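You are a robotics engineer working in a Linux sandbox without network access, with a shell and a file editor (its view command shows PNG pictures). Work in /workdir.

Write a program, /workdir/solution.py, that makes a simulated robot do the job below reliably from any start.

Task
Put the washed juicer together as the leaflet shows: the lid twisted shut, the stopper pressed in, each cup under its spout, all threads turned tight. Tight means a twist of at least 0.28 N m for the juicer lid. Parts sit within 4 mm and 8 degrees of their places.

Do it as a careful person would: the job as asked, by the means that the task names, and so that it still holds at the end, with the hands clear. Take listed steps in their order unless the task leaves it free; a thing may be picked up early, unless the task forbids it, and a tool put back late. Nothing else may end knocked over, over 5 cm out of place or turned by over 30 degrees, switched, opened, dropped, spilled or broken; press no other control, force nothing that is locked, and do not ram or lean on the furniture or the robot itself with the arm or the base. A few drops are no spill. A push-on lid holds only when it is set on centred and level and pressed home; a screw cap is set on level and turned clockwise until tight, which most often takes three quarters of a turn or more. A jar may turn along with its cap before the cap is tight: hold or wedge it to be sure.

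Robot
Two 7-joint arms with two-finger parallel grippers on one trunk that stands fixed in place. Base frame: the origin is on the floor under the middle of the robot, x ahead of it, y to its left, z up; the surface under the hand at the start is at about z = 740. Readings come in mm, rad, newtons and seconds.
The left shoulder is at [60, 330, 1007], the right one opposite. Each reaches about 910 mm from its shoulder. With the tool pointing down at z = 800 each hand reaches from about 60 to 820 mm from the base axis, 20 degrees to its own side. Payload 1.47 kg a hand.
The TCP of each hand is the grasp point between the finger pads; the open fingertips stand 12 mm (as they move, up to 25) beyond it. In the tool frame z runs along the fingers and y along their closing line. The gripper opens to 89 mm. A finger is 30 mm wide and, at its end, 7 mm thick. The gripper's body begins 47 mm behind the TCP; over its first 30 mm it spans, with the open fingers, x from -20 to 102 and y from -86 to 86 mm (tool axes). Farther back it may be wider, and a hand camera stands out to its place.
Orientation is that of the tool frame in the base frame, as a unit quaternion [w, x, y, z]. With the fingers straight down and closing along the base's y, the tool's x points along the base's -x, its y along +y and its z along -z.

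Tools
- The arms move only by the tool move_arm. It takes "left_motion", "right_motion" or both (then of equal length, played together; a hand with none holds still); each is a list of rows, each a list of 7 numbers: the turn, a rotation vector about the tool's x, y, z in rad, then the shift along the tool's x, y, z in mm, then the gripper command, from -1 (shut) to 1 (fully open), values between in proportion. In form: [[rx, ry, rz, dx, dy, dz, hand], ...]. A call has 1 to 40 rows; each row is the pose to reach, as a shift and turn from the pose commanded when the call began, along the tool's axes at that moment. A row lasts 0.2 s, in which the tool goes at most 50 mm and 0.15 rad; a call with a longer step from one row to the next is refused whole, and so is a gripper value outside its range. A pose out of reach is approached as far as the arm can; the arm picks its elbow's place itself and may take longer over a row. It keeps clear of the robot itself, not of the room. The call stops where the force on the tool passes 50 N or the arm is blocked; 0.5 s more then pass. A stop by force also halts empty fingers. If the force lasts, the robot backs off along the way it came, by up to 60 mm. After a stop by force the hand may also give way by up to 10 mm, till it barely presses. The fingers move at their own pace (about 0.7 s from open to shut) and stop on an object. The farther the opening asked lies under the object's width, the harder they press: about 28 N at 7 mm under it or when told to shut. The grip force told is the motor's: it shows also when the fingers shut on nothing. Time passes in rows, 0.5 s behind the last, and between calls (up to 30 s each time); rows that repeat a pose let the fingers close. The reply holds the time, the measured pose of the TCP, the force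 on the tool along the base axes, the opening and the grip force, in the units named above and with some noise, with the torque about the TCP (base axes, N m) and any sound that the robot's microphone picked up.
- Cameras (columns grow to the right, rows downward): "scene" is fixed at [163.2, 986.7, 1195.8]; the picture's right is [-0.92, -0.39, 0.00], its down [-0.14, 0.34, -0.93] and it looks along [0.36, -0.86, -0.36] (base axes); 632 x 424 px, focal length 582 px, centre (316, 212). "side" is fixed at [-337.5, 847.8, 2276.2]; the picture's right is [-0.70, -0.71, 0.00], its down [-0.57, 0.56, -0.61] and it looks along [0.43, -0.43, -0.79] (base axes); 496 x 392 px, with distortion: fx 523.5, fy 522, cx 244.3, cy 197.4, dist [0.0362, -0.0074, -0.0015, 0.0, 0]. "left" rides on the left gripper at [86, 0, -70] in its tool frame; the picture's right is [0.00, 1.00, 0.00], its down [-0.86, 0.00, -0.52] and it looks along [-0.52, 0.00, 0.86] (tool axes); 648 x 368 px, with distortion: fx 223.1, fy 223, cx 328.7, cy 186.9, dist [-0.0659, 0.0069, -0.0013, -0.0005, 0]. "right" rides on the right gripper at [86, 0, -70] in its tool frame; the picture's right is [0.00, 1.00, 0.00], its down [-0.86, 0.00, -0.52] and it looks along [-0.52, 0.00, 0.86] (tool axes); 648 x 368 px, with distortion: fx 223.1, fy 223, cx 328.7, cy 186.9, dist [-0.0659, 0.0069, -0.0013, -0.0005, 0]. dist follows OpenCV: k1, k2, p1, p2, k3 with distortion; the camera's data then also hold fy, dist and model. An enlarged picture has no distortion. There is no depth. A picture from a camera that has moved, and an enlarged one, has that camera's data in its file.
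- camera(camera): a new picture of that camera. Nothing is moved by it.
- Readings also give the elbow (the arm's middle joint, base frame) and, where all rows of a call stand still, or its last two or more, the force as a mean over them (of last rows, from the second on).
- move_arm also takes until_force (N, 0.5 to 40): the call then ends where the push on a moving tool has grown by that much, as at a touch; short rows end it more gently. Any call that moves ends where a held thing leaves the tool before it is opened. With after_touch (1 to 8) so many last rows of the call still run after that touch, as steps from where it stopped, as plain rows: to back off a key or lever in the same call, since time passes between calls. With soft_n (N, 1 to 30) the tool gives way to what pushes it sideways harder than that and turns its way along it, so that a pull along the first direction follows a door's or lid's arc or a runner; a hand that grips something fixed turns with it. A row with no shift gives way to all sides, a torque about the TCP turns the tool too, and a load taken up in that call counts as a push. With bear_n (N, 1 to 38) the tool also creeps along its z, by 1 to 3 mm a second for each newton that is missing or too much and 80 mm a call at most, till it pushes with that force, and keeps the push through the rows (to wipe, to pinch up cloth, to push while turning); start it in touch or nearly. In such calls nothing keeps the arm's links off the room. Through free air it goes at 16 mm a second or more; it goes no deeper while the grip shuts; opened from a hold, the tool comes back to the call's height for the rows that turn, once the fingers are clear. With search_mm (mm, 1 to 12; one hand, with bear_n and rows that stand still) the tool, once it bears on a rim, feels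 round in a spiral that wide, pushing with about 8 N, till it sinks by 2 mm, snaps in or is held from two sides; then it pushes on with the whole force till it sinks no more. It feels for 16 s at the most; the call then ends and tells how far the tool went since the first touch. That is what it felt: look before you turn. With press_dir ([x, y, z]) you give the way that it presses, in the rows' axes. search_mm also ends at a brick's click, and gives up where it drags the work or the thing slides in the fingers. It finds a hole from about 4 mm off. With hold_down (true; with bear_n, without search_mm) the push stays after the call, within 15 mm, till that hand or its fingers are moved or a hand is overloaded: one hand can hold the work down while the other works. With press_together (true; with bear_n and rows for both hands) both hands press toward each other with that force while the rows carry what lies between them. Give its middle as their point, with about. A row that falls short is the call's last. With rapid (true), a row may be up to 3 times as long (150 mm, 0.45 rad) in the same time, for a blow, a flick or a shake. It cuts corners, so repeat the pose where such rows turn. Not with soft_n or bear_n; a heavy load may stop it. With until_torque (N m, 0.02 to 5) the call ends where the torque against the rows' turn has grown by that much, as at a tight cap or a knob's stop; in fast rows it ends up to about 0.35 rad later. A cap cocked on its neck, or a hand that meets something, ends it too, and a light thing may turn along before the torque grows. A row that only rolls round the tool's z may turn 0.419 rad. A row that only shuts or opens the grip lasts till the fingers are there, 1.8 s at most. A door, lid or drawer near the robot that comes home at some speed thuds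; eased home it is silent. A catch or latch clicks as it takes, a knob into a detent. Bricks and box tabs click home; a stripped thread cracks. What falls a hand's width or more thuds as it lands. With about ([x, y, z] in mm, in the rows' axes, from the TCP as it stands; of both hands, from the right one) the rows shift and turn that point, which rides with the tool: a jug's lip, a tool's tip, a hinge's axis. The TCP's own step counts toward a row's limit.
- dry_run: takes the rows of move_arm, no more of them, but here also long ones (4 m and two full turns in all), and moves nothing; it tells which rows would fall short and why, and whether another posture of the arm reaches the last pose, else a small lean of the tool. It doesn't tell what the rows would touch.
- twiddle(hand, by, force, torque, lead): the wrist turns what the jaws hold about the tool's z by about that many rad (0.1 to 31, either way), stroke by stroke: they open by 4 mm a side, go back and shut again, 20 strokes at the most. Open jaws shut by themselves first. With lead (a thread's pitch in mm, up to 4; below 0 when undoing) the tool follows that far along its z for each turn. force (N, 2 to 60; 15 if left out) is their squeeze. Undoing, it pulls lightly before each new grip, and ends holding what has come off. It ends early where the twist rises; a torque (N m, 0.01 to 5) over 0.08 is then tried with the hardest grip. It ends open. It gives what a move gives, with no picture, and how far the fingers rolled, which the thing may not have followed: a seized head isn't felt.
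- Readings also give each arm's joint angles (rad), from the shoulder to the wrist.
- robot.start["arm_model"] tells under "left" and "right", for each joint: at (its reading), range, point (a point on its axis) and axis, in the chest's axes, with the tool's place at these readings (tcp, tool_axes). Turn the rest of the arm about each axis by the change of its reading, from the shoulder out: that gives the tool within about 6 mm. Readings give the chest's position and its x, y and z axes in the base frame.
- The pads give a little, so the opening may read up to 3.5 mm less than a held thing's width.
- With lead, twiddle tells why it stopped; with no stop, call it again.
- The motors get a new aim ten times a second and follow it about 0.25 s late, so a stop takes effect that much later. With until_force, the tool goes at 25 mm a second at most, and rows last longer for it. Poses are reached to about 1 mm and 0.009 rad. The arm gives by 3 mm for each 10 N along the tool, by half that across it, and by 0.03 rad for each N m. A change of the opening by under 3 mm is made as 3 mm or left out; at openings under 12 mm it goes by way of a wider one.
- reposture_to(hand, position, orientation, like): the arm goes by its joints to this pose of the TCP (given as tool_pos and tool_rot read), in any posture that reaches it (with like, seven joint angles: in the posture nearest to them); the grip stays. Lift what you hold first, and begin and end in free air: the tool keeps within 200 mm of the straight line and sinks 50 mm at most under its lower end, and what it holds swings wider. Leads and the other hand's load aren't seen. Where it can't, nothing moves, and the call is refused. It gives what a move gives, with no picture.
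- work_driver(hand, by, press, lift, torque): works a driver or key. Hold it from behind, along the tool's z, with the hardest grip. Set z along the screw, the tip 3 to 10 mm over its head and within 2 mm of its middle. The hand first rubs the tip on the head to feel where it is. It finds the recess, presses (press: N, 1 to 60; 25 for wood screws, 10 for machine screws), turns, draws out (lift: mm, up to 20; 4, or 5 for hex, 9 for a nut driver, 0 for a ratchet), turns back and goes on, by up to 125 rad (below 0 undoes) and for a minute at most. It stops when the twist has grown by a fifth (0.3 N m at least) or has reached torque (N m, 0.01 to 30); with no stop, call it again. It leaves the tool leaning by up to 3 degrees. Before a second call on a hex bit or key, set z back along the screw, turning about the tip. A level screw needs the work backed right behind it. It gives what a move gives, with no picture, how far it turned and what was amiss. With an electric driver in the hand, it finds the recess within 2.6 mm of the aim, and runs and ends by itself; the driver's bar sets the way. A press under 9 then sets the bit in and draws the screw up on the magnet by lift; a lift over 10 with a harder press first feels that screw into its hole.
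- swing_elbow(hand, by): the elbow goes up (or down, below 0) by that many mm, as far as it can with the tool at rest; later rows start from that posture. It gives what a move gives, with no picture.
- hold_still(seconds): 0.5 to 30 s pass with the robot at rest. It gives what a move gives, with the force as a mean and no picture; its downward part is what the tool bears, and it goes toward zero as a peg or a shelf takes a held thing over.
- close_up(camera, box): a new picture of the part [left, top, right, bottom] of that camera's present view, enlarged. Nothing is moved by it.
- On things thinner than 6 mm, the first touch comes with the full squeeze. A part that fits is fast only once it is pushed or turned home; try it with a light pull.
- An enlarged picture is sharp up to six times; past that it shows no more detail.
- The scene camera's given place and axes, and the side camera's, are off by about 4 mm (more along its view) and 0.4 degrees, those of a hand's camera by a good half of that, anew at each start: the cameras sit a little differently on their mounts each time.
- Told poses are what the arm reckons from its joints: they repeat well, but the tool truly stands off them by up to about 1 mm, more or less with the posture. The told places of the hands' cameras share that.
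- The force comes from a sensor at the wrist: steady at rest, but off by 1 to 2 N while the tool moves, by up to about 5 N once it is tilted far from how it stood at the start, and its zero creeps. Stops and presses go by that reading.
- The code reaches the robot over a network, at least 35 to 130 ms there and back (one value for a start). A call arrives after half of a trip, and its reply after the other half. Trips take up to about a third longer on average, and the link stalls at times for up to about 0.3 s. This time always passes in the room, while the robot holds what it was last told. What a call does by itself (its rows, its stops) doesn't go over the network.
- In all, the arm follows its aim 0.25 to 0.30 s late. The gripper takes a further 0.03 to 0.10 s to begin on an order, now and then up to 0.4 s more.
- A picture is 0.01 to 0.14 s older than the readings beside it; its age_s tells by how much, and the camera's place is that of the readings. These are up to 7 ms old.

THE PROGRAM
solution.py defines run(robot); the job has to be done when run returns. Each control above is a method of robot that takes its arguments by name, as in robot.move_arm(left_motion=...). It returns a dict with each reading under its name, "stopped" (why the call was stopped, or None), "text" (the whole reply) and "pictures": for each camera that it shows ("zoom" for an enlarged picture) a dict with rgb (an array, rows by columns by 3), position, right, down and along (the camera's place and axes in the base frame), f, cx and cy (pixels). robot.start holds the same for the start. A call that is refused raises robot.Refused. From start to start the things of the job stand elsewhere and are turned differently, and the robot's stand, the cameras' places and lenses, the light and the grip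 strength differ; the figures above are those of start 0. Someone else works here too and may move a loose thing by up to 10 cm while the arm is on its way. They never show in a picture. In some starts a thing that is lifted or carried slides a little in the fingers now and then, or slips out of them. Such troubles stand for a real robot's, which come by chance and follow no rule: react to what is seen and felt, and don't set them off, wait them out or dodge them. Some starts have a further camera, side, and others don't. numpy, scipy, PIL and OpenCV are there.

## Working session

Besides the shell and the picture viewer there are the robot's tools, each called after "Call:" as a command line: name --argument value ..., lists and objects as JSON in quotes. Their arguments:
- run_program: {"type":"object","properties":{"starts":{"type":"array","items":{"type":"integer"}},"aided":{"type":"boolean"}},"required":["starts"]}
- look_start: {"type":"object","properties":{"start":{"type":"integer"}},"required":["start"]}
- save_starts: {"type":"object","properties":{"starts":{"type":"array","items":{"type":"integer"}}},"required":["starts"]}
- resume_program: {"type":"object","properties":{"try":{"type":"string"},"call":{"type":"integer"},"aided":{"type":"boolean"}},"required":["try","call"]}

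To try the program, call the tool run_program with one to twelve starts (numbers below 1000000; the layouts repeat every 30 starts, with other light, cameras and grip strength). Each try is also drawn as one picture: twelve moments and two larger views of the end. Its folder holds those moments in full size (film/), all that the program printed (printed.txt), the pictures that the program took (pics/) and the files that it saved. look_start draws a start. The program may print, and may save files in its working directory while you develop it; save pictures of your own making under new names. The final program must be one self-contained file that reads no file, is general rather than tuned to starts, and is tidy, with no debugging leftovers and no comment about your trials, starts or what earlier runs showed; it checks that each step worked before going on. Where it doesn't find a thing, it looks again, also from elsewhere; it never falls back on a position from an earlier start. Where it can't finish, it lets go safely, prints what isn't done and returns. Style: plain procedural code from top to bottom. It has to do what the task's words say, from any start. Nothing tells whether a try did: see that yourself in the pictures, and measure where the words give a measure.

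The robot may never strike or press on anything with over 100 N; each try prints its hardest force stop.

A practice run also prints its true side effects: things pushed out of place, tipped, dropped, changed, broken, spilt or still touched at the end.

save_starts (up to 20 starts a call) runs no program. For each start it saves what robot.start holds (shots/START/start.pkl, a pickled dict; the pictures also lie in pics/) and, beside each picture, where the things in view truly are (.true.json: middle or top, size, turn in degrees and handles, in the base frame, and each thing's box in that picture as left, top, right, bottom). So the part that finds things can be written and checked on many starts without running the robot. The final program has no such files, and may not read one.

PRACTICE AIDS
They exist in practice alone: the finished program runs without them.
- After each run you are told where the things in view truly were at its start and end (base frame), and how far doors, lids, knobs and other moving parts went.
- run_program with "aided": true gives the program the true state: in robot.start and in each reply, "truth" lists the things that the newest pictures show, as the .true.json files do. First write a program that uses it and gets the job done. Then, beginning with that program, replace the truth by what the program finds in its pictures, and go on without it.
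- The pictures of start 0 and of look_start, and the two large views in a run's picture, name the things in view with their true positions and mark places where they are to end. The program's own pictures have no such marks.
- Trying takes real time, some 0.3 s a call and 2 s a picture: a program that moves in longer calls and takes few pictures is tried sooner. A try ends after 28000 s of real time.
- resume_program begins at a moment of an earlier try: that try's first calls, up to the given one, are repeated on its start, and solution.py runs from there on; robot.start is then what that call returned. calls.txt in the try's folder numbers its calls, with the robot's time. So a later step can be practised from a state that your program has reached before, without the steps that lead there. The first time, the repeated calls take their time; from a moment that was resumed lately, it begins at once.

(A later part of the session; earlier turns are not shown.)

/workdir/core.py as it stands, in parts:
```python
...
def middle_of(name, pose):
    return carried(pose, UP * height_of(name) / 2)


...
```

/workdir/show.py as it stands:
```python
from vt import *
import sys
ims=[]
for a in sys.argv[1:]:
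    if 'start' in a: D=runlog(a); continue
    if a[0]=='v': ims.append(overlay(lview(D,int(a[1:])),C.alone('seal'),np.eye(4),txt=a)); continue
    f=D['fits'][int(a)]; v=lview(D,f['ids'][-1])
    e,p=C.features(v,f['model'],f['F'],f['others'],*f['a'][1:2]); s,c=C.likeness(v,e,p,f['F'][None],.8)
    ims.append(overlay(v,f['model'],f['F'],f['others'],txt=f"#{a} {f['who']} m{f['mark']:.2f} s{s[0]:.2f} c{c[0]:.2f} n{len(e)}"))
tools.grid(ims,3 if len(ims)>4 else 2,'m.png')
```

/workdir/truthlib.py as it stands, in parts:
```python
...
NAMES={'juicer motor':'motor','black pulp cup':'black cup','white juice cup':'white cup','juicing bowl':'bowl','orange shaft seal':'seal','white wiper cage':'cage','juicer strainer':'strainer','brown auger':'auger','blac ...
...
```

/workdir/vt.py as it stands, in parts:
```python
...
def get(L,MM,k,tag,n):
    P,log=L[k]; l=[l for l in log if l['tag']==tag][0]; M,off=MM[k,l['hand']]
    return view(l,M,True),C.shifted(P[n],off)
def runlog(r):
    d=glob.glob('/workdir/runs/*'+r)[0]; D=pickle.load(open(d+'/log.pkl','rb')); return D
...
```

```bash
cd /workdir; awk '/===== auger/{f=1} f' runs/048_start204/dev.txt | grep -v "genexpr" | cut -c1-250 | head -120
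```

```text
[456] ===== auger t=585 wall 576
[456] plan left heading -30 tilt 0 turn 0
[463] #150 sight auger mark 0.62 chg [-3.7  0.1 -0.2  0.   0.  -1.6] err [-0.8  0.2 -0.1] yaw -1.7 lean 0.0
[463] #151 sight auger mark 0.58 chg [-3.2  2.1  0.2  0.   0.  -2.9] err [-0.9  0.3  0.3] yaw 27.0 lean 0.0
[463] #152 sight auger mark 0.55 chg [-1.7  3.7  0.4  0.   0.  -2.5] err [-1.1  0.5  0.5] yaw 57.4 lean 0.0
[463] #153 sight auger mark 0.48 chg [ 0.9  4.6  0.3  0.   0.  -0. ] err [-1.6  0.9  0.5] yaw 89.9 lean 0.0
[463] #154 sight auger mark 0.48 chg [ 1.8  2.9 -0.   0.   0.   2.3] err [-0.5  0.2  0.1] yaw 122.2 lean 0.0
[463] #155 sight auger mark 0.48 chg [3.  1.6 0.  0.  0.  0.6] err [-0.4  0.2  0.1] yaw 150.5 lean 0.0
[463] #156 sight auger mark 0.46 chg [ 3.3 -0.   0.1  0.   0.  -2. ] err [-0.4  0.1  0.2] yaw 177.9 lean 0.0
[463] #157 sight auger mark 0.47 chg [ 2.9 -1.7  0.1  0.   0.   1.6] err [-0.4  0.1  0.2] yaw -148.4 lean 0.0
[463] #158 sight auger mark 0.47 chg [ 1.7 -3.   0.   0.   0.  -0. ] err [-0.5  0.1  0.1] yaw -120.1 lean 0.0
[463] #159 sight auger mark 0.48 chg [-0.1 -3.5 -0.1  0.   0.   2.3] err [-0.5  0.2 -0. ] yaw -87.8 lean 0.0
[463] #160 sight auger mark 0.53 chg [-1.8 -3.  -0.5  0.   0.   5.3] err [-0.6  0.1 -0.4] yaw -54.8 lean 0.0
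[463] #161 sight auger mark 0.57 chg [-3.2 -1.8 -0.5  0.   0.   2.1] err [-0.7  0.1 -0.4] yaw -28.0 lean 0.0
[463] plan left heading -32 tilt 0 turn 0
[468] #162 take auger mark 0.59 chg [ 0.1 -0.   0.1  0.   0.  -0.5] err [-0.7  0.1 -0. ] yaw -2.2 lean 0.0
[472] feel_way<take<fit_part left {'until_force': 6} tcp 836.1 F [ 0.4 -0.3 -0.1] Tz 0.00 op 35.2 
[475] SLID auger tool frame [  0.4  -2.3 159.2   0. ] base [   1.2    1.8 -159.2] z 784.0 follow<travel<insert
[475] follow<travel<insert left {} foot 903.2 F [ 0.6 -0.3 -0.4] Tz 0.00 op 11.5 stopped in row 4 (left hand): the held thing left the tool
[475] SETBACK auger the auger slipped out of the fingers
[508] #175 EXAMINE auger at [485.2 206.9 785.2] mark 0.54 tilt 0 ('true tilt', 0, 'err', array([-0.9,  0.3,  0.7]))
[508] plan left heading -29 tilt 0 turn 0
[508] ===== auger t=681 wall 707
[508] plan left heading -29 tilt 0 turn 0
[512] #176 sight auger mark 0.66 chg [ 0.4  0.1 -0.3  0.   0.  -0.3] err [-0.4  0.4 -0.1] yaw -1.9 lean 0.0
[512] #177 sight auger mark 0.59 chg [ 0.4 -0.   0.   0.   0.  -0.5] err [-0.5  0.5  0.2] yaw 28.0 lean 0.0
[512] #178 sight auger mark 0.55 chg [ 0.4 -0.4 -0.2  0.   0.  -1.7] err [-0.3  0.5 -0.1] yaw 56.7 lean 0.0
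[512] #179 sight auger mark 0.52 chg [ 0.1 -0.6 -0.2  0.   0.   0.6] err [-0.2  0.5 -0.1] yaw 89.0 lean 0.0
[512] #180 sight auger mark 0.52 chg [-0.3 -0.7 -0.   0.   0.  -0.2] err [-0.1  0.4  0.1] yaw 118.3 lean 0.0
[512] #181 sight auger mark 0.53 chg [-0.6 -0.5  0.   0.   0.  -0.1] err [-0.1  0.5  0.2] yaw 148.3 lean 0.0
[512] #182 sight auger mark 0.51 chg [-0.7 -0.1 -0.   0.   0.   1.6] err [-0.2  0.5  0.1] yaw -180.0 lean 0.0
[512] #183 sight auger mark 0.50 chg [-0.6  0.3 -0.1  0.   0.   2.5] err [-0.2  0.4  0.1] yaw -149.0 lean 0.0
[512] #184 sight auger mark 0.50 chg [-0.4  0.5 -0.1  0.   0.   0.1] err [-0.2  0.5  0.1] yaw -121.5 lean 0.0
[512] #185 sight auger mark 0.51 chg [-0.1  0.6 -0.2  0.   0.  -0.3] err [-0.2  0.5 -0. ] yaw -91.9 lean 0.0
[512] #186 sight auger mark 0.55 chg [ 0.1  0.6 -0.4  0.   0.  -0.5] err [-0.3  0.5 -0.2] yaw -62.1 lean 0.0
[512] #187 sight auger mark 0.60 chg [ 0.4  0.3 -0.6  0.   0.   1.4] err [-0.4  0.4 -0.5] yaw -30.1 lean 0.0
[512] plan left heading -29 tilt 0 turn 0
[516] #188 take auger mark 0.60 chg [ 0.1  0.   0.3  0.   0.  -0.3] err [-0.3  0.4  0.2] yaw -2.2 lean 0.0
[520] feel_way<take<fit_part left {'until_force': 6} tcp 836.2 F [ 0.5 -0.4  0.1] Tz 0.00 op 34.4 
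[523] SLID auger tool frame [ 17.6 162.5 179.8  87. ] base [ -63.9 -151.7 -178.8] z 764.0 follow<travel<insert
[523] TILTED {'name': 'brown auger', 'centre': [422.0, 55.0, 764.0], 'size': [50.0, 50.0, 81.0], 'yaw': -49.0, 'tilt': 87, 'foot_top_z': [733.0, 795.0]}
[523] follow<travel<insert left {} foot 903.1 F [ 0.4 -0.1 -0.5] Tz 0.00 op 11.2 stopped in row 4 (left hand): the held thing left the tool
[523] SETBACK auger the auger slipped out of the fingers
[525] TILTED {'name': 'brown auger', 'centre': [449.0, 40.0, 763.0], 'size': [50.0, 50.0, 81.0], 'yaw': 156.0, 'tilt': 85, 'foot_top_z': [727.0, 800.0]}
[557] #201 EXAMINE auger at [465.2  67.5 778.9] mark 0.13 tilt 94 ('true tilt', 85, 'err', array([12.4, 27. ,  8.4]))
[570] #202 EXAMINE auger at [454.4  66.  770.9] mark 0.29 tilt 92 ('true tilt', 85, 'err', array([ 6.2, 14. ,  0.5]))
[570] RIGHTING auger left width 20 from -117/47 to -60/45 at [380.   20.  740.1] upright
[570] RIGHTING auger left width 20 from -117/47 to -60/45 at [380.   20.  740.1] upright
[574] #203 sight auger mark 0.30 chg [-1.  -0.  -0.2  0.3  0.9  0.3] err [ 6.4 13.8 43.5] yaw -11.5 lean 87.1
[574] RIGHTING auger left width 20 from -117/48 to -60/45 at [380.   20.  740.1] upright
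[581] #204 take auger mark 0.19 chg [ 0.3  0.2 -0.  -0.4  1.6  0. ] err [ 5.9 13.8 43.2] yaw -8.7 lean 85.5
[585] feel_way<take<set_aside left {'until_force': 6} tcp 777.4 F [-0.5  0.2  1.7] Tz -0.08 op 33.9 stopped in row 6 (left hand): touch
[586] SETBACK set_aside the fingers met something on their way down
[611] RIGHTING auger left width 20 from -117/49 to -60/45 at [380.   20.  740.1] upright
[611] RIGHTING auger left width 20 from -117/49 to -60/45 at [380.   20.  740.1] upright
[615] #217 sight auger mark 0.32 chg [-0.8 -0.7  0.2 -0.1 -0.1 -0.4] err [ 6.5 13.8 43.9] yaw -3.4 lean 85.6
[615] RIGHTING auger left width 20 from -117/49 to -60/45 at [380.   20.  740.1] upright
[622] #218 take auger mark 0.22 chg [ 0.7  0.4  0.1 -0.2  0.8 -0. ] err [ 6.1 14.  43.3] yaw -3.2 lean 84.8
[626] feel_way<take<set_aside left {'until_force': 6} tcp 776.8 F [-1.1 -0.3  2.3] Tz -0.09 op 33.3 stopped in row 7 (left hand): touch
[627] SETBACK set_aside the fingers met something on their way down
[652] RIGHTING auger left width 20 from -116/45 to -60/50 at [380.   20.  740.1] upright
[652] RIGHTING auger left width 20 from -116/45 to -60/50 at [380.   20.  740.1] upright
[656] #231 sight auger mark 0.32 chg [-1.   0.  -0.6  0.1 -0.3  0.4] err [ 5.9 13.5 44.3] yaw -7.8 lean 85.1
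[656] RIGHTING none auger
[663] #232 take auger mark 0.19 chg [ 0.8  0.2  0.2  0.1  0.  -0. ] err [ 5.9 13.8 43.5] yaw -7.7 lean 85.0
[667] feel_way<take<set_aside left {'until_force': 6} tcp 777.7 F [-1.1 -0.2  2.1] Tz -0.06 op 33.6 stopped in row 7 (left hand): touch
[668] SETBACK set_aside the fingers met something on their way down
[693] RIGHTING none auger
[693] RIGHTING lid left width 44 from 0/0 to 30/0 at [440.  500.  740.1] upright
[696] #245 sight lid mark 0.53 chg [-4.3 -2.1 -0.4  0.   0.   0. ] err [-0.7  0.3 -0.3] yaw 0.0 lean 0.0
[696] RIGHTING lid left width 44 from 0/0 to 30/0 at [440.  500.  740.1] upright
[700] #246 take lid mark 0.53 chg [ 0.  -0.1  0.3  0.   0.   0. ] err [-0.6  0.2  0.1] yaw 0.0 lean 0.0
[702] feel_way<take<set_aside left {'until_force': 6} tcp 825.3 F [-0.1 -0.5  0.6] Tz -0.01 op 57.9 
[704] MOVED lid [-1.  0. 32.] to [417. 338. 776.] tilt 0 last seen at call 703 during auger follow<move<take
[705] MOVED lid [ 1.  0. 17.] to [418. 338. 793.] tilt 0 last seen at call 704 during auger follow<travel<set_aside
[706] MOVED lid [13. 98. -2.] to [431. 436. 791.] tilt 1 last seen at call 705 during auger reposture<follow_by_joints<travel
[707] MOVED lid [10. 65.  0.] to [441. 501. 791.] tilt 0 last seen at call 706 during auger reposture<follow_by_joints<travel
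[708] MOVED lid [  0.  -2. -14.] to [441. 499. 777.] tilt 0 last seen at call 707 during auger follow<travel<set_aside
[709] #247 check_load lid mark 0.64 chg [-0.5  0.1 -0.1 -0.   1.8  0. ] err [0.2 0.4 0.8] yaw 0.0 lean 1.7
[709] #248 check_load lid mark 0.63 chg [-0.7  0.1 -3.1 -0.   2.   0. ] err [ 0.   0.3 -0.2] yaw 0.0 lean 1.9
[709] #249 check_load lid mark 0.45 chg [ 0.5  0.1 -0.1 -0.   0.7  0. ] err [ 0.5  0.6 -7.3] yaw 0.0 lean 0.6
[709] #250 check_load lid mark 0.32 chg [ 1.2  0.1  0.4 -0.  -0.4  0. ] err [  0.7   0.8 -11.8] yaw 0.0 lean 0.6
[709] #251 check_load lid mark 0.33 chg [ 1.3  0.1  0.9 -0.  -0.9  0. ] err [  0.6   0.7 -16.3] yaw 0.0 lean 1.0
[709] #252 check_load lid mark 0.33 chg [ 0.5  0.  -0.3  0.  -0.5  0. ] err [  0.    0.4 -19.1] yaw 0.0 lean 0.7
[709] #253 check_load lid mark 0.31 chg [ 0.4 -0.  -0.7  0.  -0.8  0. ] err [ -0.2   0.4 -22.8] yaw 0.0 lean 0.9
[709] #254 check_load lid mark 0.31 chg [ 0.2  0.1 -0.   0.  -1.1  0. ] err [ -0.5   0.1 -27.4] yaw 0.0 lean 1.2
[709] #255 check_load lid mark 0.29 chg [ 0.4 -0.  -0.1  0.  -1.5  0. ] err [ -0.5   0.1 -31.3] yaw 0.0 lean 1.7
[710] MOVED lid [ 0.  0. 14.] to [441. 499. 791.] tilt 0 last seen at call 709 during auger follow<travel<put_back
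[712] MOVED lid [  0.  -1. -15.] to [440. 500. 777.] tilt 2 last seen at call 711 during auger follow<travel<put_back
[713] MOVED lid [  1.   0. -35.] to [441. 500. 742.] tilt 1 last seen at call 712 during auger feel_way<put_back<set_aside
[713] feel_way<put_back<set_aside left {'until_force': 3} foot 742.0 F [ 0.  -0.4 -0.7] Tz -0.01 op 43.2 stopped in row 20 (left hand): touch
[715] feel_way<let_go<put_back left {'until_force': 10} tcp 888.2 F [-0.2 -0.5  0.5] Tz -0.01 op 55.2 
[736] RIGHTING none auger
[736] RIGHTING hopper right width 4 from 15/45 to 45/45 at [ 410.  -130.   740.1] upright
[740] #268 sight hopper mark 0.59 chg [-1.5 -2.4 -1.1  0.   0.   0. ] err [-0.8 -0.3 -1. ] yaw 0.0 lean 0.0
[740] RIGHTING hopper right width 4 from 15/45 to 45/45 at [ 410.  -130.   740.1] upright
[745] #269 take hopper mark 0.58 chg [ 0.3 -0.1  1.2  0.   0.   0. ] err [-0.5 -0.4  0.3] yaw 0.0 lean 0.0
[749] feel_way<take<set_aside right {'until_force': 6} tcp 788.9 F [-0.1  0.4 -1.2] Tz 0.02 op 19.5 
[751] MOVED hopper [-1.  1. 31.] to [ 404. -279.  775.] tilt 2 last seen at call 750 during auger follow<move<take
[752] MOVED hopper [ 3. 90.  0.] to [ 407. -189.  775.] tilt 2 last seen at call 751 during auger reposture<follow_by_joints<travel
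[753] MOVED hopper [ 1. 61.  1.] to [ 408. -128.  776.] tilt 2 last seen at call 752 during auger reposture<follow_by_joints<travel
[754] #270 check_load hopper mark 0.69 chg [-0.6  0.5  0.   1.   0.1  0.8] err [-0.3 -1.4 -0.2] yaw -0.4 lean 1.2
[754] #271 check_load hopper mark 0.64 chg [-1.6  0.4 -1.4  0.3 -0.   0.5] err [ 0.5 -3.6 -1.4] yaw -0.3 lean 0.4
[754] #272 check_load hopper mark 0.55 chg [-3.3  0.1 -1.3 -0.7 -0.6 -0.2] err [ 1.3 -7.3 -3.6] yaw -0.3 lean 1.0
[754] #273 check_load hopper mark 0.52 chg [-5.7  0.1 -1.2 -1.6 -0.6 -0.2] err [  2.  -11.3  -5.6] yaw -0.2 lean 1.7
[754] #274 check_load hopper mark 0.47 chg [-8.9  0.5 -1.3 -2.4  0.5  0.9] err [  2.6 -15.4  -7.4] yaw -0.2 lean 2.5
[756] MOVED hopper [  1.  -1. -37.] to [ 411. -130.  740.] tilt 0 last seen at call 755 during auger feel_way<put_back<set_aside
[756] feel_way<put_back<set_aside right {'until_force': 3} foot 740.0 F [ 0.   0.3 -1.2] Tz -0.04 op 4.5 stopped in row 21 (right hand): touch
[758] feel_way<let_go<put_back right {'until_force': 10} tcp 809.3 F [ 0.3  0.2 -1.7] Tz -0.05 op 18.9 
[780] RIGHTING none auger
[780] RIGHTING hopper left width 4 from -60/45 to -60/45 at [ 410.  -130.   740.1] upright
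[785] #287 sight hopper mark 0.65 chg [ 0.4  0.7 -0.7  0.   0.   0. ] err [-1.   0.8 -0.6] yaw 0.0 lean 0.0
[785] RIGHTING hopper left width 4 from -60/45 to -60/45 at [ 410. -130.  740.] upright
[790] #288 take hopper mark 0.65 chg [ 0.3 -0.3  1.3  0.   0.   0. ] err [-0.6  0.7  0.7] yaw 0.0 lean 0.0
[794] feel_way<take<set_aside left {'until_force': 6} tcp 784.8 F [-0.5 -0.5  0.6] Tz 0.00 op 19.5 
[796] MOVED hopper [ 0.  1. 34.] to [ 409. -130.  774.] tilt 1 last seen at call 795 during auger follow<move<take
[798] #289 check_load hopper mark 0.68 chg [-0.1  0.2 -0.  -0.8 -0.5  0.4] err [0.6 1.4 0.6] yaw 0.1 lean 1.3
[798] #290 check_load hopper mark 0.63 chg [-3.9  0.2 -0.2 -0.4 -0.3 -1. ] err [ 1.1  6.4 -1.7] yaw 0.9 lean 0.8
[798] #291 check_load hopper mark 0.61 chg [-4.9  0.2 -0.5  0.6 -0.5 -0.2] err [ 3.2  8.7 -3.4] yaw 0.5 lean 0.4
[798] #292 check_load hopper mark 0.62 chg [-5.9 -0.2 -1.1  1.2 -0.4 -0.1] err [ 5.3 11.  -4.9] yaw 0.3 lean 1.0
```

View /workdir/runs/048_start204/film.png

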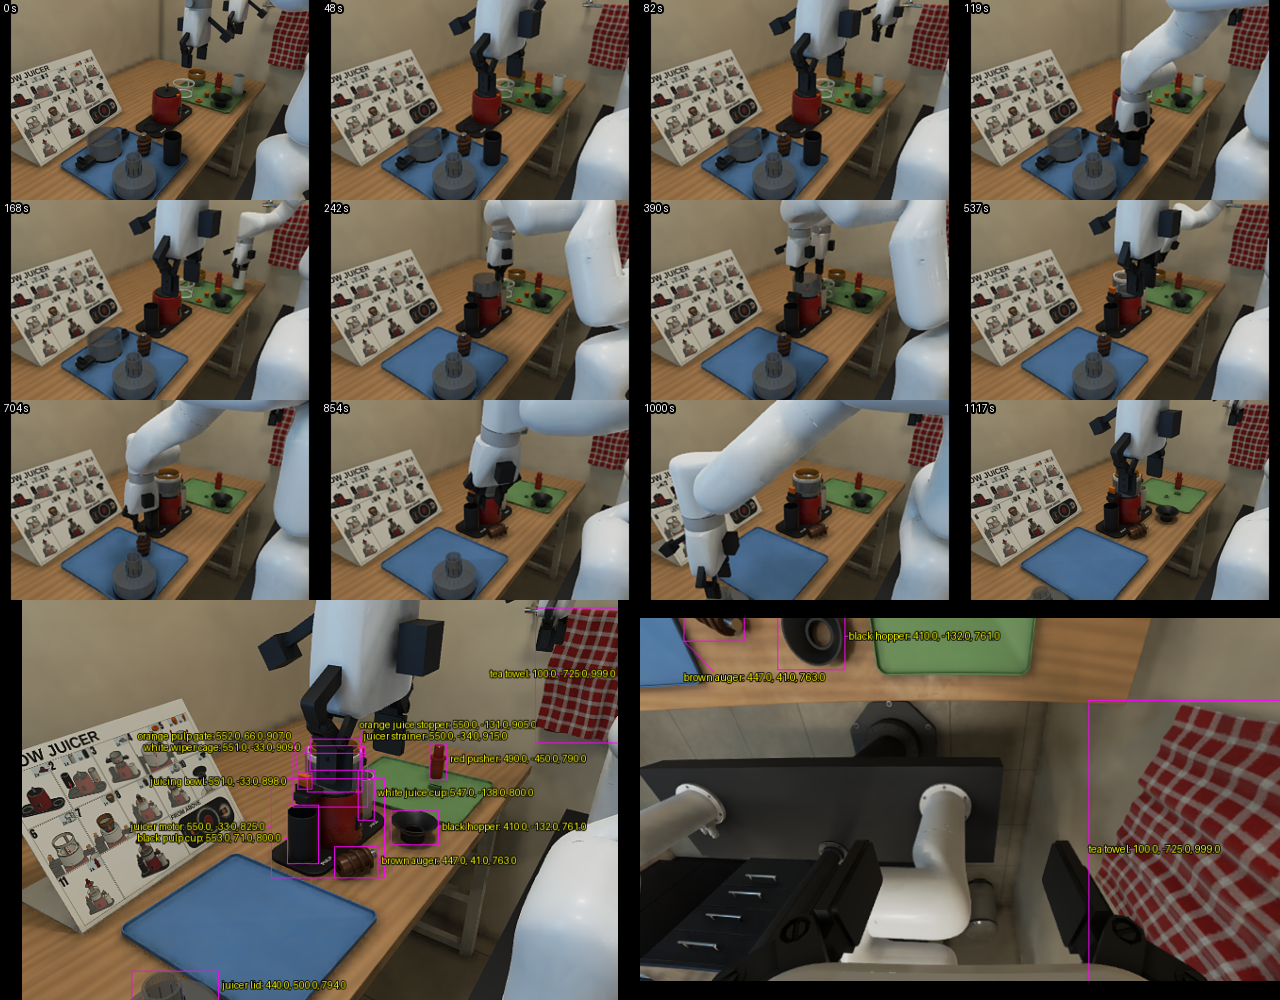

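```bash
cd /workdir; python show.py 048_start204 201 202 203 204; grep -H "SLID\|left the tool" runs/0[2-4]*/dev.txt | grep -v "^runs/02[4589]\|^runs/03[12]" | sed 's/runs\///; s/\/dev.txt//; s/tool frame//' | cut -c1-175 | head -70
```

```text
020_start11:[257] SLID stopper  [-0.2 -0.1 -5.5  1. ] base [-0.8 -0.4  5.5] z 905.0 bear<insert<fit_part
020_start11:[356] SLID cage  [-2.8 -0.3  1.   2. ] base [-2.3 -0.9 -1.7] z 984.0 check_load<insert<fit_part
020_start11:[473] SLID lid  [0.3 0.9 3.7 0. ] base [ 0.5 -0.8 -3.7] z 972.0 follow<travel<insert
020_start12:[261] SLID stopper  [-0.5  1.2 -2.7  0. ] base [-0.2 -1.3  2.7] z 905.0 unload<insert<fit_part
020_start13:[208] SLID seal  [ 0.1  0.2 -3.1 -1. ] base [ 0.2 -0.1  3.1] z 961.0 follow<travel<insert
020_start13:[277] SLID stopper  [-1.6  0.3 -3.5  0. ] base [-1.5 -0.7  3.5] z 905.0 bear<insert<fit_part
020_start15:[263] SLID stopper  [-1.   0.5 -3.5  0. ] base [-0.6 -1.   3.5] z 905.0 bear<insert<fit_part
020_start17:[262] SLID stopper  [-1.2 -0.1 -3.5  0. ] base [-1.4 -0.7  3.3] z 905.0 bear<insert<fit_part
020_start17:[361] SLID cage  [-5.4 -2.1  6.7  5. ] base [-4.4 -1.5 -7.6] z 972.0 follow<travel<insert
020_start17:[367] SLID cage  [-6.2 -2.2  1.6  5. ] base [-4.8 -4.  -2.6] z 985.0 follow<travel<insert
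020_start17:[440] SLID auger  [-0.5  0.   5.2  0. ] base [-0.1 -0.  -5.2] z 979.0 follow<travel<insert
020_start18:[261] SLID stopper  [-2.1 -0.7 -4.9  2. ] base [-2.7 -0.3  4.6] z 905.0 bear<insert<fit_part
020_start18:[471] SLID lid  [-11.6   4.  154.9   0. ] base [   2.5   -3.  -155.3] z 798.0 follow<travel<insert
020_start18:[471] follow<travel<insert left {} foot 899.2 F [-0.3  0.1  0. ] Tz -0.01 op 36.1 stopped in row 4 (left hand): the held thing left the tool; the commanded pose is
020_start19:[459] SLID lid  [ 0.  -0.4  5.9  0. ] base [-0.   0.4 -5.9] z 1040.0 follow<travel<insert
020_start20:[402] SLID strainer  [-14.2  -2.7   5.    8. ] base [ -6.1 -11.9  -7.4] z 989.0 follow<travel<insert
020_start20:[408] SLID strainer  [ 0.1  3.5 -3.4 -1. ] base [ 3.2 -1.3  3.4] z 925.0 feel_way<insert<fit_part
020_start20:[409] SLID strainer  [ 3.   5.1 -5.9  4. ] base [5.1 0.4 6.6] z 920.0 bear<insert<fit_part
020_start21:[136] SLID white cup  [-0.1 -0.6  5.1  0. ] base [-0.4  0.5 -5.1] z 904.0 follow<travel<insert
020_start21:[182] SLID bowl  [-0.9 -0.1  4.8 -1. ] base [-0.9 -0.  -4.8] z 950.0 follow<travel<insert
020_start21:[286] SLID stopper  [-0.6 -0.6 -2.9  2. ] base [-1.1  0.1  2.8] z 905.0 load_on<unload<insert
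020_start21:[435] SLID strainer  [-1.  -0.2  3.5  1. ] base [-0.5  0.2 -3.6] z 988.0 check_load<insert<fit_part
026_start22:[317] SLID gate  [0.1 0.3 3.7 0. ] base [ 0.8 -0.3 -3.6] z 971.0 follow<travel<fit_part
026_start22:[415] SLID strainer  [  7.   48.7 167.8  14. ] base [   6.1  -48.1 -168. ] z 788.0 follow<travel<insert
026_start22:[415] follow<travel<insert right {} foot 917.7 F [-0.2  0.2 -0.4] Tz 0.01 op 0.0 stopped in row 4 (right hand): the held thing left the tool; the commanded pose is
026_start28:[303] SLID stopper  [-0.8  0.2 -3.6  1. ] base [-1.1 -1.   3.4] z 905.0 load_on<unload<insert
035_start1:[176] SLID bowl  [ 0.5 -0.8  4.9  1. ] base [ 0.5  0.8 -4.9] z 981.0 reposture<follow_by_joints<travel
035_start1:[325] SLID gate  [-2.2  0.2  2.2  1. ] base [-0.2  0.3 -3.1] z 970.0 reposture<follow_by_joints<travel
035_start11:[547] SLID lid  [-0.1 -1.7  2.6  0. ] base [ 0.8 -1.6 -2.6] z 976.0 unload<screw_down<fit_part
035_start2:[76] SLID black cup  [ 0.5 -0.3  3.2 -1. ] base [ 0.5  0.3 -3.2] z 893.0 follow<travel<insert
035_start2:[78] SLID black cup  [-0.1 -0.6  3.3  0. ] base [ 0.4  0.4 -3.3] z 931.0 reposture<follow_by_joints<travel
035_start2:[308] SLID gate  [-0.1  0.   3.   0. ] base [ 0.4 -0.1 -3. ] z 970.0 follow<travel<fit_part
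035_start2:[419] SLID strainer  [-0.2  0.1  3.1  0. ] base [-0.2 -0.1 -3.1] z 1030.0 check_load<insert<fit_part
035_start2:[600] SLID hopper  [ 0.1 -0.3  6.2  0. ] base [ 3.1 -2.9 -4.6] z 1071.0 follow<travel<insert
035_start3:[158] follow<move<take left {} foot 824.7 F [-0.2  0.2 -0.1] Tz 0.00 op 0.0 stopped in row 5 (left hand): the held thing left the tool
035_start3:[511] SLID strainer  [-1.2 -3.1 -4.8 -6. ] base [-1.2  3.1  4.8] z 1009.0 follow<travel<insert
035_start6:[165] SLID bowl  [ 0.7  0.5  6.7 -1. ] base [ 0.6 -0.6 -6.7] z 987.0 reposture<follow_by_joints<travel
035_start6:[502] SLID lid  [-0.3 -0.8  5.3  1. ] base [ 0.1  0.9 -5.3] z 1044.0 reposture<follow_by_joints<travel
035_start6:[682] SLID pusher  [-1.   1.   3.1  1. ] base [ 1.1 -0.6 -3.2] z 1147.0 reposture<follow_by_joints<travel
035_start7:[230] SLID seal  [-0.6  0.1 -4.6  1. ] base [-0.8 -0.6  4.5] z 963.0 reposture<follow_by_joints<travel
035_start7:[662] SLID pusher  [-1.6  0.6  7.1  1. ] base [ 1.1 -0.4 -7.2] z 1142.0 reposture<follow_by_joints<travel
035_start9:[162] SLID bowl  [1.2 0.6 3.8 0. ] base [ 1.  -0.9 -3.8] z 990.0 reposture<follow_by_joints<travel
035_start9:[199] SLID seal  [-0.2  0.  -4.2  0. ] base [-0.2  0.   4.2] z 956.0 follow<travel<insert
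035_start9:[460] SLID auger  [-0.9 -1.7 22.8 -2. ] base [ -0.3   1.9 -22.8] z 784.0 follow<travel<insert
035_start9:[460] follow<travel<insert left {} foot 785.4 F [-0.1 -0.1 -0.4] Tz 0.00 op 11.9 stopped in row 1 (left hand): the held thing left the tool
036_start1:[430] SLID gate  [-2.4 -0.   2.7  2. ] base [ 0.   0.1 -3.6] z 969.0 reposture<follow_by_joints<travel
048_start204:[218] SLID seal  [ 0.4  0.  -4.7 -1. ] base [0.3 0.1 4.7] z 962.0 reposture<follow_by_joints<travel
048_start204:[444] SLID strainer  [-0.1 -0.1  5.8  0. ] base [-0.1  0.1 -5.8] z 983.0 move<insert<fit_part
048_start204:[475] SLID auger  [  0.4  -2.3 159.2   0. ] base [   1.2    1.8 -159.2] z 784.0 follow<travel<insert
048_start204:[475] follow<travel<insert left {} foot 903.2 F [ 0.6 -0.3 -0.4] Tz 0.00 op 11.5 stopped in row 4 (left hand): the held thing left the tool
048_start204:[523] SLID auger  [ 17.6 162.5 179.8  87. ] base [ -63.9 -151.7 -178.8] z 764.0 follow<travel<insert
048_start204:[523] follow<travel<insert left {} foot 903.1 F [ 0.4 -0.1 -0.5] Tz 0.00 op 11.2 stopped in row 4 (left hand): the held thing left the tool
```

View /workdir/m.png

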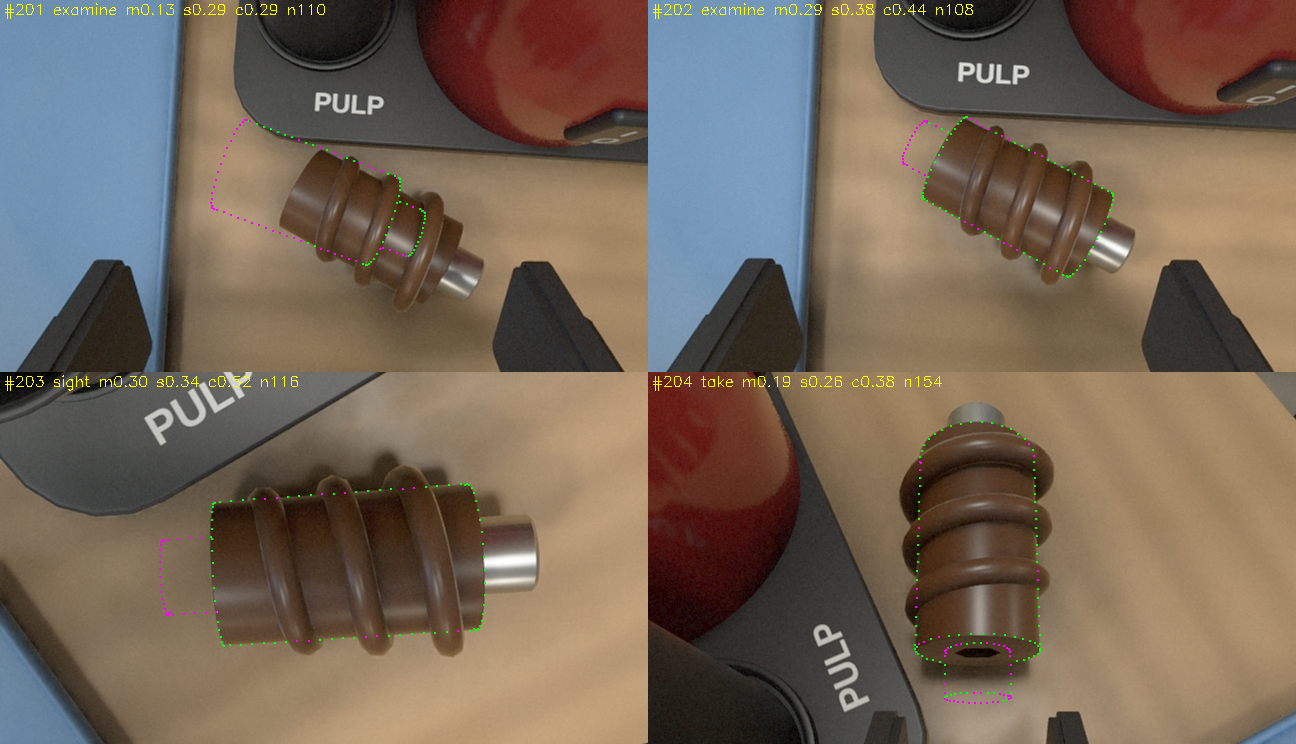

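```bash
cd /workdir; cat fall.py; echo ----; cat fstat.py; echo ----; cat truthlib.py; echo ---; grep -c "EXAMINE" runs/*/dev.txt | grep -v ":0" | sed 's/runs\///; s/\/dev.txt//' | tr '\n' ' '
```

```text
from vt import *
RUNS=('024_start16','024_start0','024_start12')
def cases(runs=RUNS):
    for r in runs:
        D=runlog(r); F=pickle.load(open(f'runs/{r}/falls.pkl','rb'))
        for f in F['falls']:
            if f['truth'] and f['truth'][0]['centre'][2]>700: yield r,D,F,f,f['truth'][0]
def crop(v,c,rad,size=216,im=None):
    u=C.project(v,np.array([c],float))[0]; d=np.linalg.norm(v['camera'][:3,3]-c); s=rad*v['focal']/d
    M=np.array([[size/2/s,0,size/2-u[0]*size/2/s],[0,size/2/s,size/2-u[1]*size/2/s]])
    if im is None: im=np.clip(255*(v['rgb']/255.)**0.7,0,255).astype(np.uint8)
    return cv2.warpAffine(im,M,(size,size),flags=cv2.INTER_CUBIC)
if __name__=='__main__':
    ims=[]
    for r,D,F,f,t in cases():
        if t['tilt']>10:
            for i in f['ids'][:2]:
                im=crop(lview(D,i),t['centre'],max(t['size'])*0.7); cv2.putText(im,f"{f['name']} {t['tilt']}",(3,14),0,0.5,(255,255,0),1); ims.append(im)
    print(len(ims)); tools.grid(ims,6,'m.png')
----
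from vt import *
import truthlib,sys,collections
def truth_of(D,f,n):
    l=D['log'][f['ids'][-1]]
    t=[t for t in l['raw'] or [] if truthlib.NAMES.get(t['name'])==n]
    return t[0] if t else None
def err(D,f,F=None):
    n=list(f['model'])[0]; t=truth_of(D,f,n)
    if t is None: return None
    P=(f['F'] if F is None else F)@f['model'][n]; l=D['log'][f['ids'][-1]]
    d=C.carried(P,C.UP*C.height_of(n)/2)-t['centre']; d[2]-=D['table']-740
    if n=='motor': d[2]=0
    h=np.radians(C.yaw_of(l['tool'][l['hand']])); return np.r_[d[0]*np.cos(h)+d[1]*np.sin(h),-d[0]*np.sin(h)+d[1]*np.cos(h),d[2],C.lean_of(P)]
if __name__=='__main__':
    S=collections.defaultdict(list)
    for r in sum((sorted(glob.glob(f'runs/{a}_start*')) for a in sys.argv[1:]),[]):
        D=runlog(r[5:]); last=None
        for i,f in enumerate(D['fits']):
            n=list(f['model'])[0]; who=f['who']
            if who=='check_load' and f['spread'][0]>3: continue
            if who=='find_stack': n=list(f['model'])[-1]; who+='L' if len(f['a'])>1 else ''
            e=err(D,f)
            if e is not None and np.abs(e[:3]).max()<6: S[who,n].append(np.r_[e,f['mark']])
    for k in sorted(S,key=lambda k:(k[0],list(C.PARTS).index(k[1]))):
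        a=np.array(S[k]); print('%-12s%-10s n%3d'%(*k,len(a)),'mean',a[:,:4].mean(0).round(1),'sd',a[:,:3].std(0).round(1),'mark min %.2f med %.2f'%(a[:,4].min(),np.median(a[:,4])))
----
import json,glob,numpy as np
NAMES={'juicer motor':'motor','black pulp cup':'black cup','white juice cup':'white cup','juicing bowl':'bowl','orange shaft seal':'seal','white wiper cage':'cage','juicer strainer':'strainer','brown auger':'auger','black hopper':'hopper','red pusher':'pusher','orange pulp gate':'gate','juicer lid':'lid','orange juice stopper':'stopper'}
def poses(things):
    import core as C
    return {NAMES[t['name']]:C.upright([*t['centre'][:2],t['foot_top_z'][0] if t['tilt']==0 else t['centre'][2]-C.height_of(NAMES[t['name']])/2],t['yaw']+90) for t in things if t['name'] in NAMES}
def layout(s):
    T={}
    for f in glob.glob(f'/workdir/shots/{s}/pics/*.true.json'):
        for t in json.load(open(f))['things']: T[t['name']]=t
    return poses(T.values())
---
028_start0:164 028_start13:22 029_start0:20 029_start14:14 029_start17:23 031_start13:1 032_start11:2 032_start13:1 032_start24:1 035_start3:2 035_start9:1 046_start211:1 048_start204:3 
```

```bash
cd /workdir; cat > e15.py <<'E'
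from vt import *
import truthlib,sys,collections
def cases(pats=('028','029','031','032','035','048')):
    for r in sum((sorted(glob.glob(f'runs/{a}_start*')) for a in pats),[]):
        D=runlog(r[5:]); seen=set()
        for i,f in enumerate(D['fits']):
            if f['who']!='examine': continue
            n=list(f['model'])[0]
            ts=[t for j in f['ids'] for t in D['log'][j]['raw'] or [] if truthlib.NAMES.get(t['name'])==n]
            if not ts: continue
            t=ts[-1]; c=np.array(t['centre'])
            if np.linalg.norm((c-f['place'])[:2])>35: continue
            key=(n,tuple(np.round(c/4)),tuple(np.round(f['place']/4)))
            if key in seen: continue
            seen.add(key); yield r,D,i,f,n,t
if __name__=='__main__':
    for r,D,i,f,n,t in cases():
        c=np.array(t['centre']); P=f['F']
        print(r[5:],i,n,'true tilt',t['tilt'],'z',c[2],'guess off %.0f'%np.linalg.norm((c-f['place'])[:2]),'| mark %.2f tilt %.0f err %.1f'%(f['mark'],np.degrees(np.arccos(P[2,2])),np.linalg.norm(C.middle_of(n,P)-c)))
E
python e15.py
```

```text
028_start0 6 black cup true tilt 9 z 798.0 guess off 7 | mark 0.75 tilt 9 err 0.8
028_start0 34 white cup true tilt 0 z 794.0 guess off 1 | mark 0.65 tilt 0 err 0.4
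028_start0 63 bowl true tilt 0 z 777.0 guess off 2 | mark 0.54 tilt 0 err 0.4
028_start0 86 seal true tilt 0 z 748.0 guess off 2 | mark 0.69 tilt 0 err 1.6
028_start0 101 stopper true tilt 90 z 755.0 guess off 8 | mark 0.43 tilt 87 err 1.7
028_start0 104 gate true tilt 104 z 754.0 guess off 13 | mark 0.49 tilt 7 err 14.3
028_start0 108 cage true tilt 0 z 776.0 guess off 2 | mark 0.69 tilt 0 err 0.8
028_start0 129 strainer true tilt 0 z 782.0 guess off 0 | mark 0.61 tilt 0 err 1.1
028_start0 150 auger true tilt 0 z 784.0 guess off 1 | mark 0.63 tilt 0 err 0.6
028_start0 254 hopper true tilt 0 z 765.0 guess off 1 | mark 0.44 tilt 0 err 1.4
028_start0 348 pusher true tilt 0 z 790.0 guess off 1 | mark 0.53 tilt 0 err 1.6
028_start13 12 white cup true tilt 0 z 794.0 guess off 2 | mark 0.63 tilt 0 err 1.4
028_start13 41 bowl true tilt 0 z 777.0 guess off 0 | mark 0.51 tilt 0 err 0.7
028_start13 64 seal true tilt 0 z 748.0 guess off 1 | mark 0.76 tilt 0 err 2.1
028_start13 82 stopper true tilt 90 z 755.0 guess off 8 | mark 0.41 tilt 92 err 1.2
028_start13 92 cage true tilt 0 z 776.0 guess off 1 | mark 0.71 tilt 0 err 1.3
028_start13 113 strainer true tilt 0 z 782.0 guess off 0 | mark 0.69 tilt 0 err 1.0
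028_start13 133 auger true tilt 0 z 784.0 guess off 0 | mark 0.56 tilt 0 err 0.3
028_start13 152 lid true tilt 0 z 798.0 guess off 1 | mark 0.51 tilt 0 err 0.4
028_start13 180 hopper true tilt 61 z 777.0 guess off 1 | mark 0.56 tilt 61 err 0.8
028_start13 188 hopper true tilt 0 z 761.0 guess off 1 | mark 0.61 tilt 0 err 0.5
028_start13 208 pusher true tilt 0 z 790.0 guess off 1 | mark 0.63 tilt 0 err 1.6
029_start0 9 black cup true tilt 0 z 794.0 guess off 2 | mark 0.63 tilt 0 err 1.0
029_start0 37 white cup true tilt 59 z 794.0 guess off 7 | mark 0.31 tilt 84 err 20.9
029_start0 38 white cup true tilt 59 z 794.0 guess off 12 | mark 0.27 tilt 81 err 23.2
029_start0 39 white cup true tilt 59 z 794.0 guess off 19 | mark 0.18 tilt 83 err 23.1
029_start0 41 white cup true tilt 59 z 794.0 guess off 19 | mark 0.27 tilt 94 err 20.0
029_start0 42 white cup true tilt 59 z 794.0 guess off 33 | mark 0.27 tilt 91 err 20.7
029_start0 43 white cup true tilt 59 z 794.0 guess off 7 | mark 0.29 tilt 96 err 20.9
029_start0 44 white cup true tilt 59 z 794.0 guess off 5 | mark 0.28 tilt 97 err 18.6
029_start0 80 stopper true tilt 180 z 757.0 guess off 2 | mark 0.78 tilt 0 err 5.6
029_start0 100 gate true tilt 90 z 757.0 guess off 1 | mark 0.39 tilt 87 err 0.9
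029_start0 149 strainer true tilt 69 z 782.0 guess off 1 | mark 0.33 tilt 70 err 1.8
029_start0 161 auger true tilt 85 z 767.0 guess off 1 | mark 0.45 tilt 85 err 0.8
029_start0 274 hopper true tilt 60 z 777.0 guess off 1 | mark 0.46 tilt 60 err 1.4
029_start0 302 pusher true tilt 85 z 765.0 guess off 1 | mark 0.36 tilt 83 err 0.7
029_start14 6 black cup true tilt 0 z 794.0 guess off 1 | mark 0.59 tilt 0 err 0.5
029_start14 34 white cup true tilt 0 z 794.0 guess off 32 | mark 0.63 tilt 0 err 0.7
029_start14 94 stopper true tilt 180 z 757.0 guess off 2 | mark 0.74 tilt 0 err 5.3
029_start14 112 gate true tilt 90 z 757.0 guess off 2 | mark 0.33 tilt 91 err 0.9
029_start14 151 strainer true tilt 0 z 782.0 guess off 1 | mark 0.65 tilt 0 err 0.8
029_start14 171 auger true tilt 85 z 767.0 guess off 7 | mark 0.38 tilt 86 err 0.9
029_start14 233 hopper true tilt 0 z 765.0 guess off 1 | mark 0.57 tilt 0 err 1.0
029_start17 6 black cup true tilt 0 z 794.0 guess off 0 | mark 0.63 tilt 0 err 1.8
029_start17 34 white cup true tilt 0 z 794.0 guess off 1 | mark 0.62 tilt 0 err 1.3
029_start17 75 stopper true tilt 90 z 755.0 guess off 8 | mark 0.47 tilt 91 err 2.1
029_start17 96 gate true tilt 0 z 762.0 guess off 1 | mark 0.61 tilt 0 err 1.0
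029_start17 229 auger true tilt 85 z 767.0 guess off 1 | mark 0.38 tilt 86 err 0.5
029_start17 992 hopper true tilt 61 z 777.0 guess off 2 | mark 0.47 tilt 61 err 1.7
029_start17 1019 pusher true tilt 85 z 765.0 guess off 4 | mark 0.43 tilt 84 err 2.5
031_start13 76 seal true tilt 0 z 748.0 guess off 2 | mark 0.59 tilt 0 err 1.2
032_start11 77 seal true tilt 0 z 748.0 guess off 2 | mark 0.77 tilt 0 err 1.1
032_start11 156 auger true tilt 0 z 784.0 guess off 1 | mark 0.56 tilt 0 err 0.7
032_start13 152 auger true tilt 0 z 784.0 guess off 1 | mark 0.55 tilt 0 err 0.7
032_start24 6 black cup true tilt 0 z 794.0 guess off 1 | mark 0.57 tilt 0 err 0.9
035_start3 57 bowl true tilt 0 z 777.0 guess off 0 | mark 0.53 tilt 0 err 1.1
035_start3 139 strainer true tilt 0 z 782.0 guess off 16 | mark 0.68 tilt 0 err 1.2
035_start9 152 auger true tilt 0 z 784.0 guess off 1 | mark 0.52 tilt 0 err 0.7
048_start204 175 auger true tilt 0 z 784.0 guess off 2 | mark 0.54 tilt 0 err 1.1
048_start204 201 auger true tilt 85 z 763.0 guess off 32 | mark 0.13 tilt 94 err 30.9
048_start204 202 auger true tilt 85 z 763.0 guess off 26 | mark 0.29 tilt 92 err 15.4
```

```bash
cd /workdir; awk '/===== auger/{f=1} /===== lid/{f=0} f' runs/048_start230/dev.txt | grep -v " sight " | cut -c1-200; for r in 032_start11 032_start13 035_start9; do echo == $r; awk '/===== auger/{f=1} /===== lid/{f=0} f' runs/$r/dev.txt | grep -v " sight \|genexpr" | head -9 | cut -c1-200; done
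```

```text
[427] ===== auger t=573 wall 532
[427] plan left heading -15 tilt 0 turn 0
[435] plan left heading -17 tilt 0 turn 0
[440] #162 take auger mark 0.63 chg [ 0.  -0.2  0.1  0.   0.  -0.3] err [-0.   0.6  0.2] yaw -1.9 lean 0.0
[444] feel_way<take<fit_part left {'until_force': 6} tcp 836.5 F [ 0.2 -0.5 -0.5] Tz 0.00 op 33.6 
[451] #163 check_load auger mark 0.57 chg [ 0.2  0.3 -0.1 -0.   0.5 -0. ] err [0.9 1.2 1.1] yaw -1.7 lean 0.8
[451] #164 check_load auger mark 0.54 chg [-0.9  0.2 -2.6 -0.   0.6 -0. ] err [-0.1  1.4 -0.4] yaw -1.7 lean 0.9
[451] #165 check_load auger mark 0.20 chg [-2.7 -0.4 -2.7  0.  -0.5 -0. ] err [-2.7  2.7 -4.3] yaw -1.7 lean 0.6
[451] #166 check_load auger mark 0.29 chg [-2.6  0.3 -1.7 -0.  -1.3  0. ] err [-3.4  2.2 -9.3] yaw -1.7 lean 1.2
[452] #167 find_stack motor mark 0.50 chg [-0.2  1.7  0.   0.   0.  -0.2] err [1.  0.  0.1] yaw -0.1 lean 0.0
[453] #168 find_stack motor mark 0.30 chg [-0.3 -0.5  0.   0.   0.   0. ] err [ 0.7 -0.5  0.1] yaw -0.1 lean 0.0
[456] feel_way<insert<fit_part left {'until_force': 6} foot 922.0 F [ 0.3 -0.5 -1.4] Tz 0.00 op 19.9 
[457] #169 check_load auger mark 0.51 chg [ 0.1 -0.  -0.2  0.   0.7 -0. ] err [1.3 0.2 0.7] yaw -2.1 lean 0.7
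[457] #170 check_load auger mark 0.44 chg [-0.8 -0.1 -2.5  0.   1.  -0. ] err [ 0.7  0.5 -1. ] yaw -2.1 lean 1.1
[457] #171 check_load auger mark 0.23 chg [-2.9  0.1 -3.1 -0.  -0.4 -0. ] err [-2.5  1.  -4.4] yaw -2.1 lean 0.4
[457] #172 check_load auger mark 0.14 chg [-2.8  0.1 -1.9 -0.  -1.4  0. ] err [-3.3  1.3 -9.6] yaw -2.1 lean 1.3
[460] load_on<insert<fit_part left foot 917.5 F [ 0.3 -0.5 -1.4] Tz -0.01
[461] feel_way<insert<fit_part left {'until_force': 3} foot 907.0 F [ 0.6 -0.3 -1.1] Tz -0.01 op 19.9 stopped in row 10 (left hand): touch
[462] bear<insert<fit_part left {'bear_n': 8, 'search_mm': 4} foot 886.4 F [-7.3  6.6  8.2] Tz -0.02 op 19.5 the left tool went since the first touch: [2.3, -0.9, -0.7]
[463] load_on<unload<insert left foot 886.5 F [-7.3  6.3  8.3] Tz 0.00
[465] load_on<unload<insert left foot 886.6 F [-2.8  4.2  3.5] Tz 0.01
[467] load_on<unload<insert left foot 886.6 F [-0.3  2.5  0.4] Tz 0.00
[469] load_on<unload<insert left foot 886.6 F [-0.2  2.5  0.4] Tz 0.01
[471] load_on<unload<insert left foot 887.1 F [ 0.2  1.8 -1.7] Tz 0.00
[474] feel_way<let_go<fit_part left {'until_force': 10} tcp 1008.1 F [ 0.8 -0.2 -0.4] Tz 0.00 op 30.9 
[476] #173 find_stack motor mark 0.54 chg [ 0.1 -0.9  0.   0.   0.   0.1] err [0.1 0.1 0.1] yaw -0.1 lean 0.0
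[477] #174 find_stack motor mark 0.27 chg [-0.4 -0.   0.   0.   0.  -0. ] err [-0.3  0.   0.1] yaw -0.1 lean 0.0
[477] #175 check_seat auger mark 0.60 chg [-0.6  0.7  1.8  0.4 -0.4 -0.9] err [0.2 0.5 1.4] yaw 0.2 lean 0.5
[477] plan left heading 15 tilt 0 turn 330
== 032_start11
[512] ===== auger t=689 wall 1014
[512] plan left heading -16 tilt 0 turn 0
[520] plan left heading -17 tilt 0 turn 0
[525] #155 take auger mark 0.56 chg [ 0.  -0.1  0.2  0.   0.  -0.2] err [ 0.1  0.3 -0.1] yaw -1.9 lean 0.0
[529] feel_way<take<fit_part left {'until_force': 6} tcp 836.0 F [-0.6  0.2 -0.3] Tz -0.01 op 33.6 
[531] follow<move<take left {} foot 777.1 F [-0.7  0.4 -0.4] Tz -0.01 op 12.0 stopped in row 2 (left hand): the held thing left the tool; the commanded pose is now the measured one
[531] SETBACK auger the auger slipped out of the fingers
[564] #156 EXAMINE auger at [583.6 356.9 784.6] mark 0.56 tilt 0 ('true tilt', 0, 'err', array([-0.5,  0.1,  0.4]))
[564] plan left heading -10 tilt 0 turn 0
== 032_start13
[441] ===== auger t=570 wall 813
[441] plan left heading -30 tilt 5 turn 0
[449] plan left heading -32 tilt 5 turn 0
[453] #151 take auger mark 0.65 chg [ 0.1  0.  -0.   0.   0.  -0.5] err [-0.7  0.5 -0.5] yaw -2.3 lean 0.0
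[457] feel_way<take<fit_part left {'until_force': 6} tcp 837.2 F [0.  0.4 0.2] Tz -0.01 op 35.1 
[459] follow<move<take left {} foot 777.2 F [-0.2  0.5  0.1] Tz -0.02 op 11.3 stopped in row 2 (left hand): the held thing left the tool; the commanded pose is now the measured one
[459] SETBACK auger the auger slipped out of the fingers
[491] #152 EXAMINE auger at [543.9 234.5 784.6] mark 0.55 tilt 0 ('true tilt', 0, 'err', array([-0.6, -0.3,  0.2]))
[491] plan left heading -29 tilt 5 turn 0
== 035_start9
[442] ===== auger t=604 wall 802
[442] plan left heading -15 tilt 0 turn 0
[450] plan left heading -17 tilt 0 turn 0
[453] #151 take auger mark 0.60 chg [ 0.   0.1 -0.   0.   0.  -0.4] err [-0.2 -0.6 -0.5] yaw -2.2 lean 0.0
[457] feel_way<take<fit_part left {'until_force': 6} tcp 835.4 F [ 0.2 -0.2 -0.5] Tz 0.00 op 35.4 
[460] SLID auger tool frame [-0.9 -1.7 22.8 -2. ] base [ -0.3   1.9 -22.8] z 784.0 follow<travel<insert
[460] follow<travel<insert left {} foot 785.4 F [-0.1 -0.1 -0.4] Tz 0.00 op 11.9 stopped in row 1 (left hand): the held thing left the tool
[460] SETBACK auger the auger slipped out of the fingers
[493] #152 EXAMINE auger at [484.4 256.5 785.1] mark 0.52 tilt 0 ('true tilt', 0, 'err', array([ 0.1, -0.7,  0.1]))
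```

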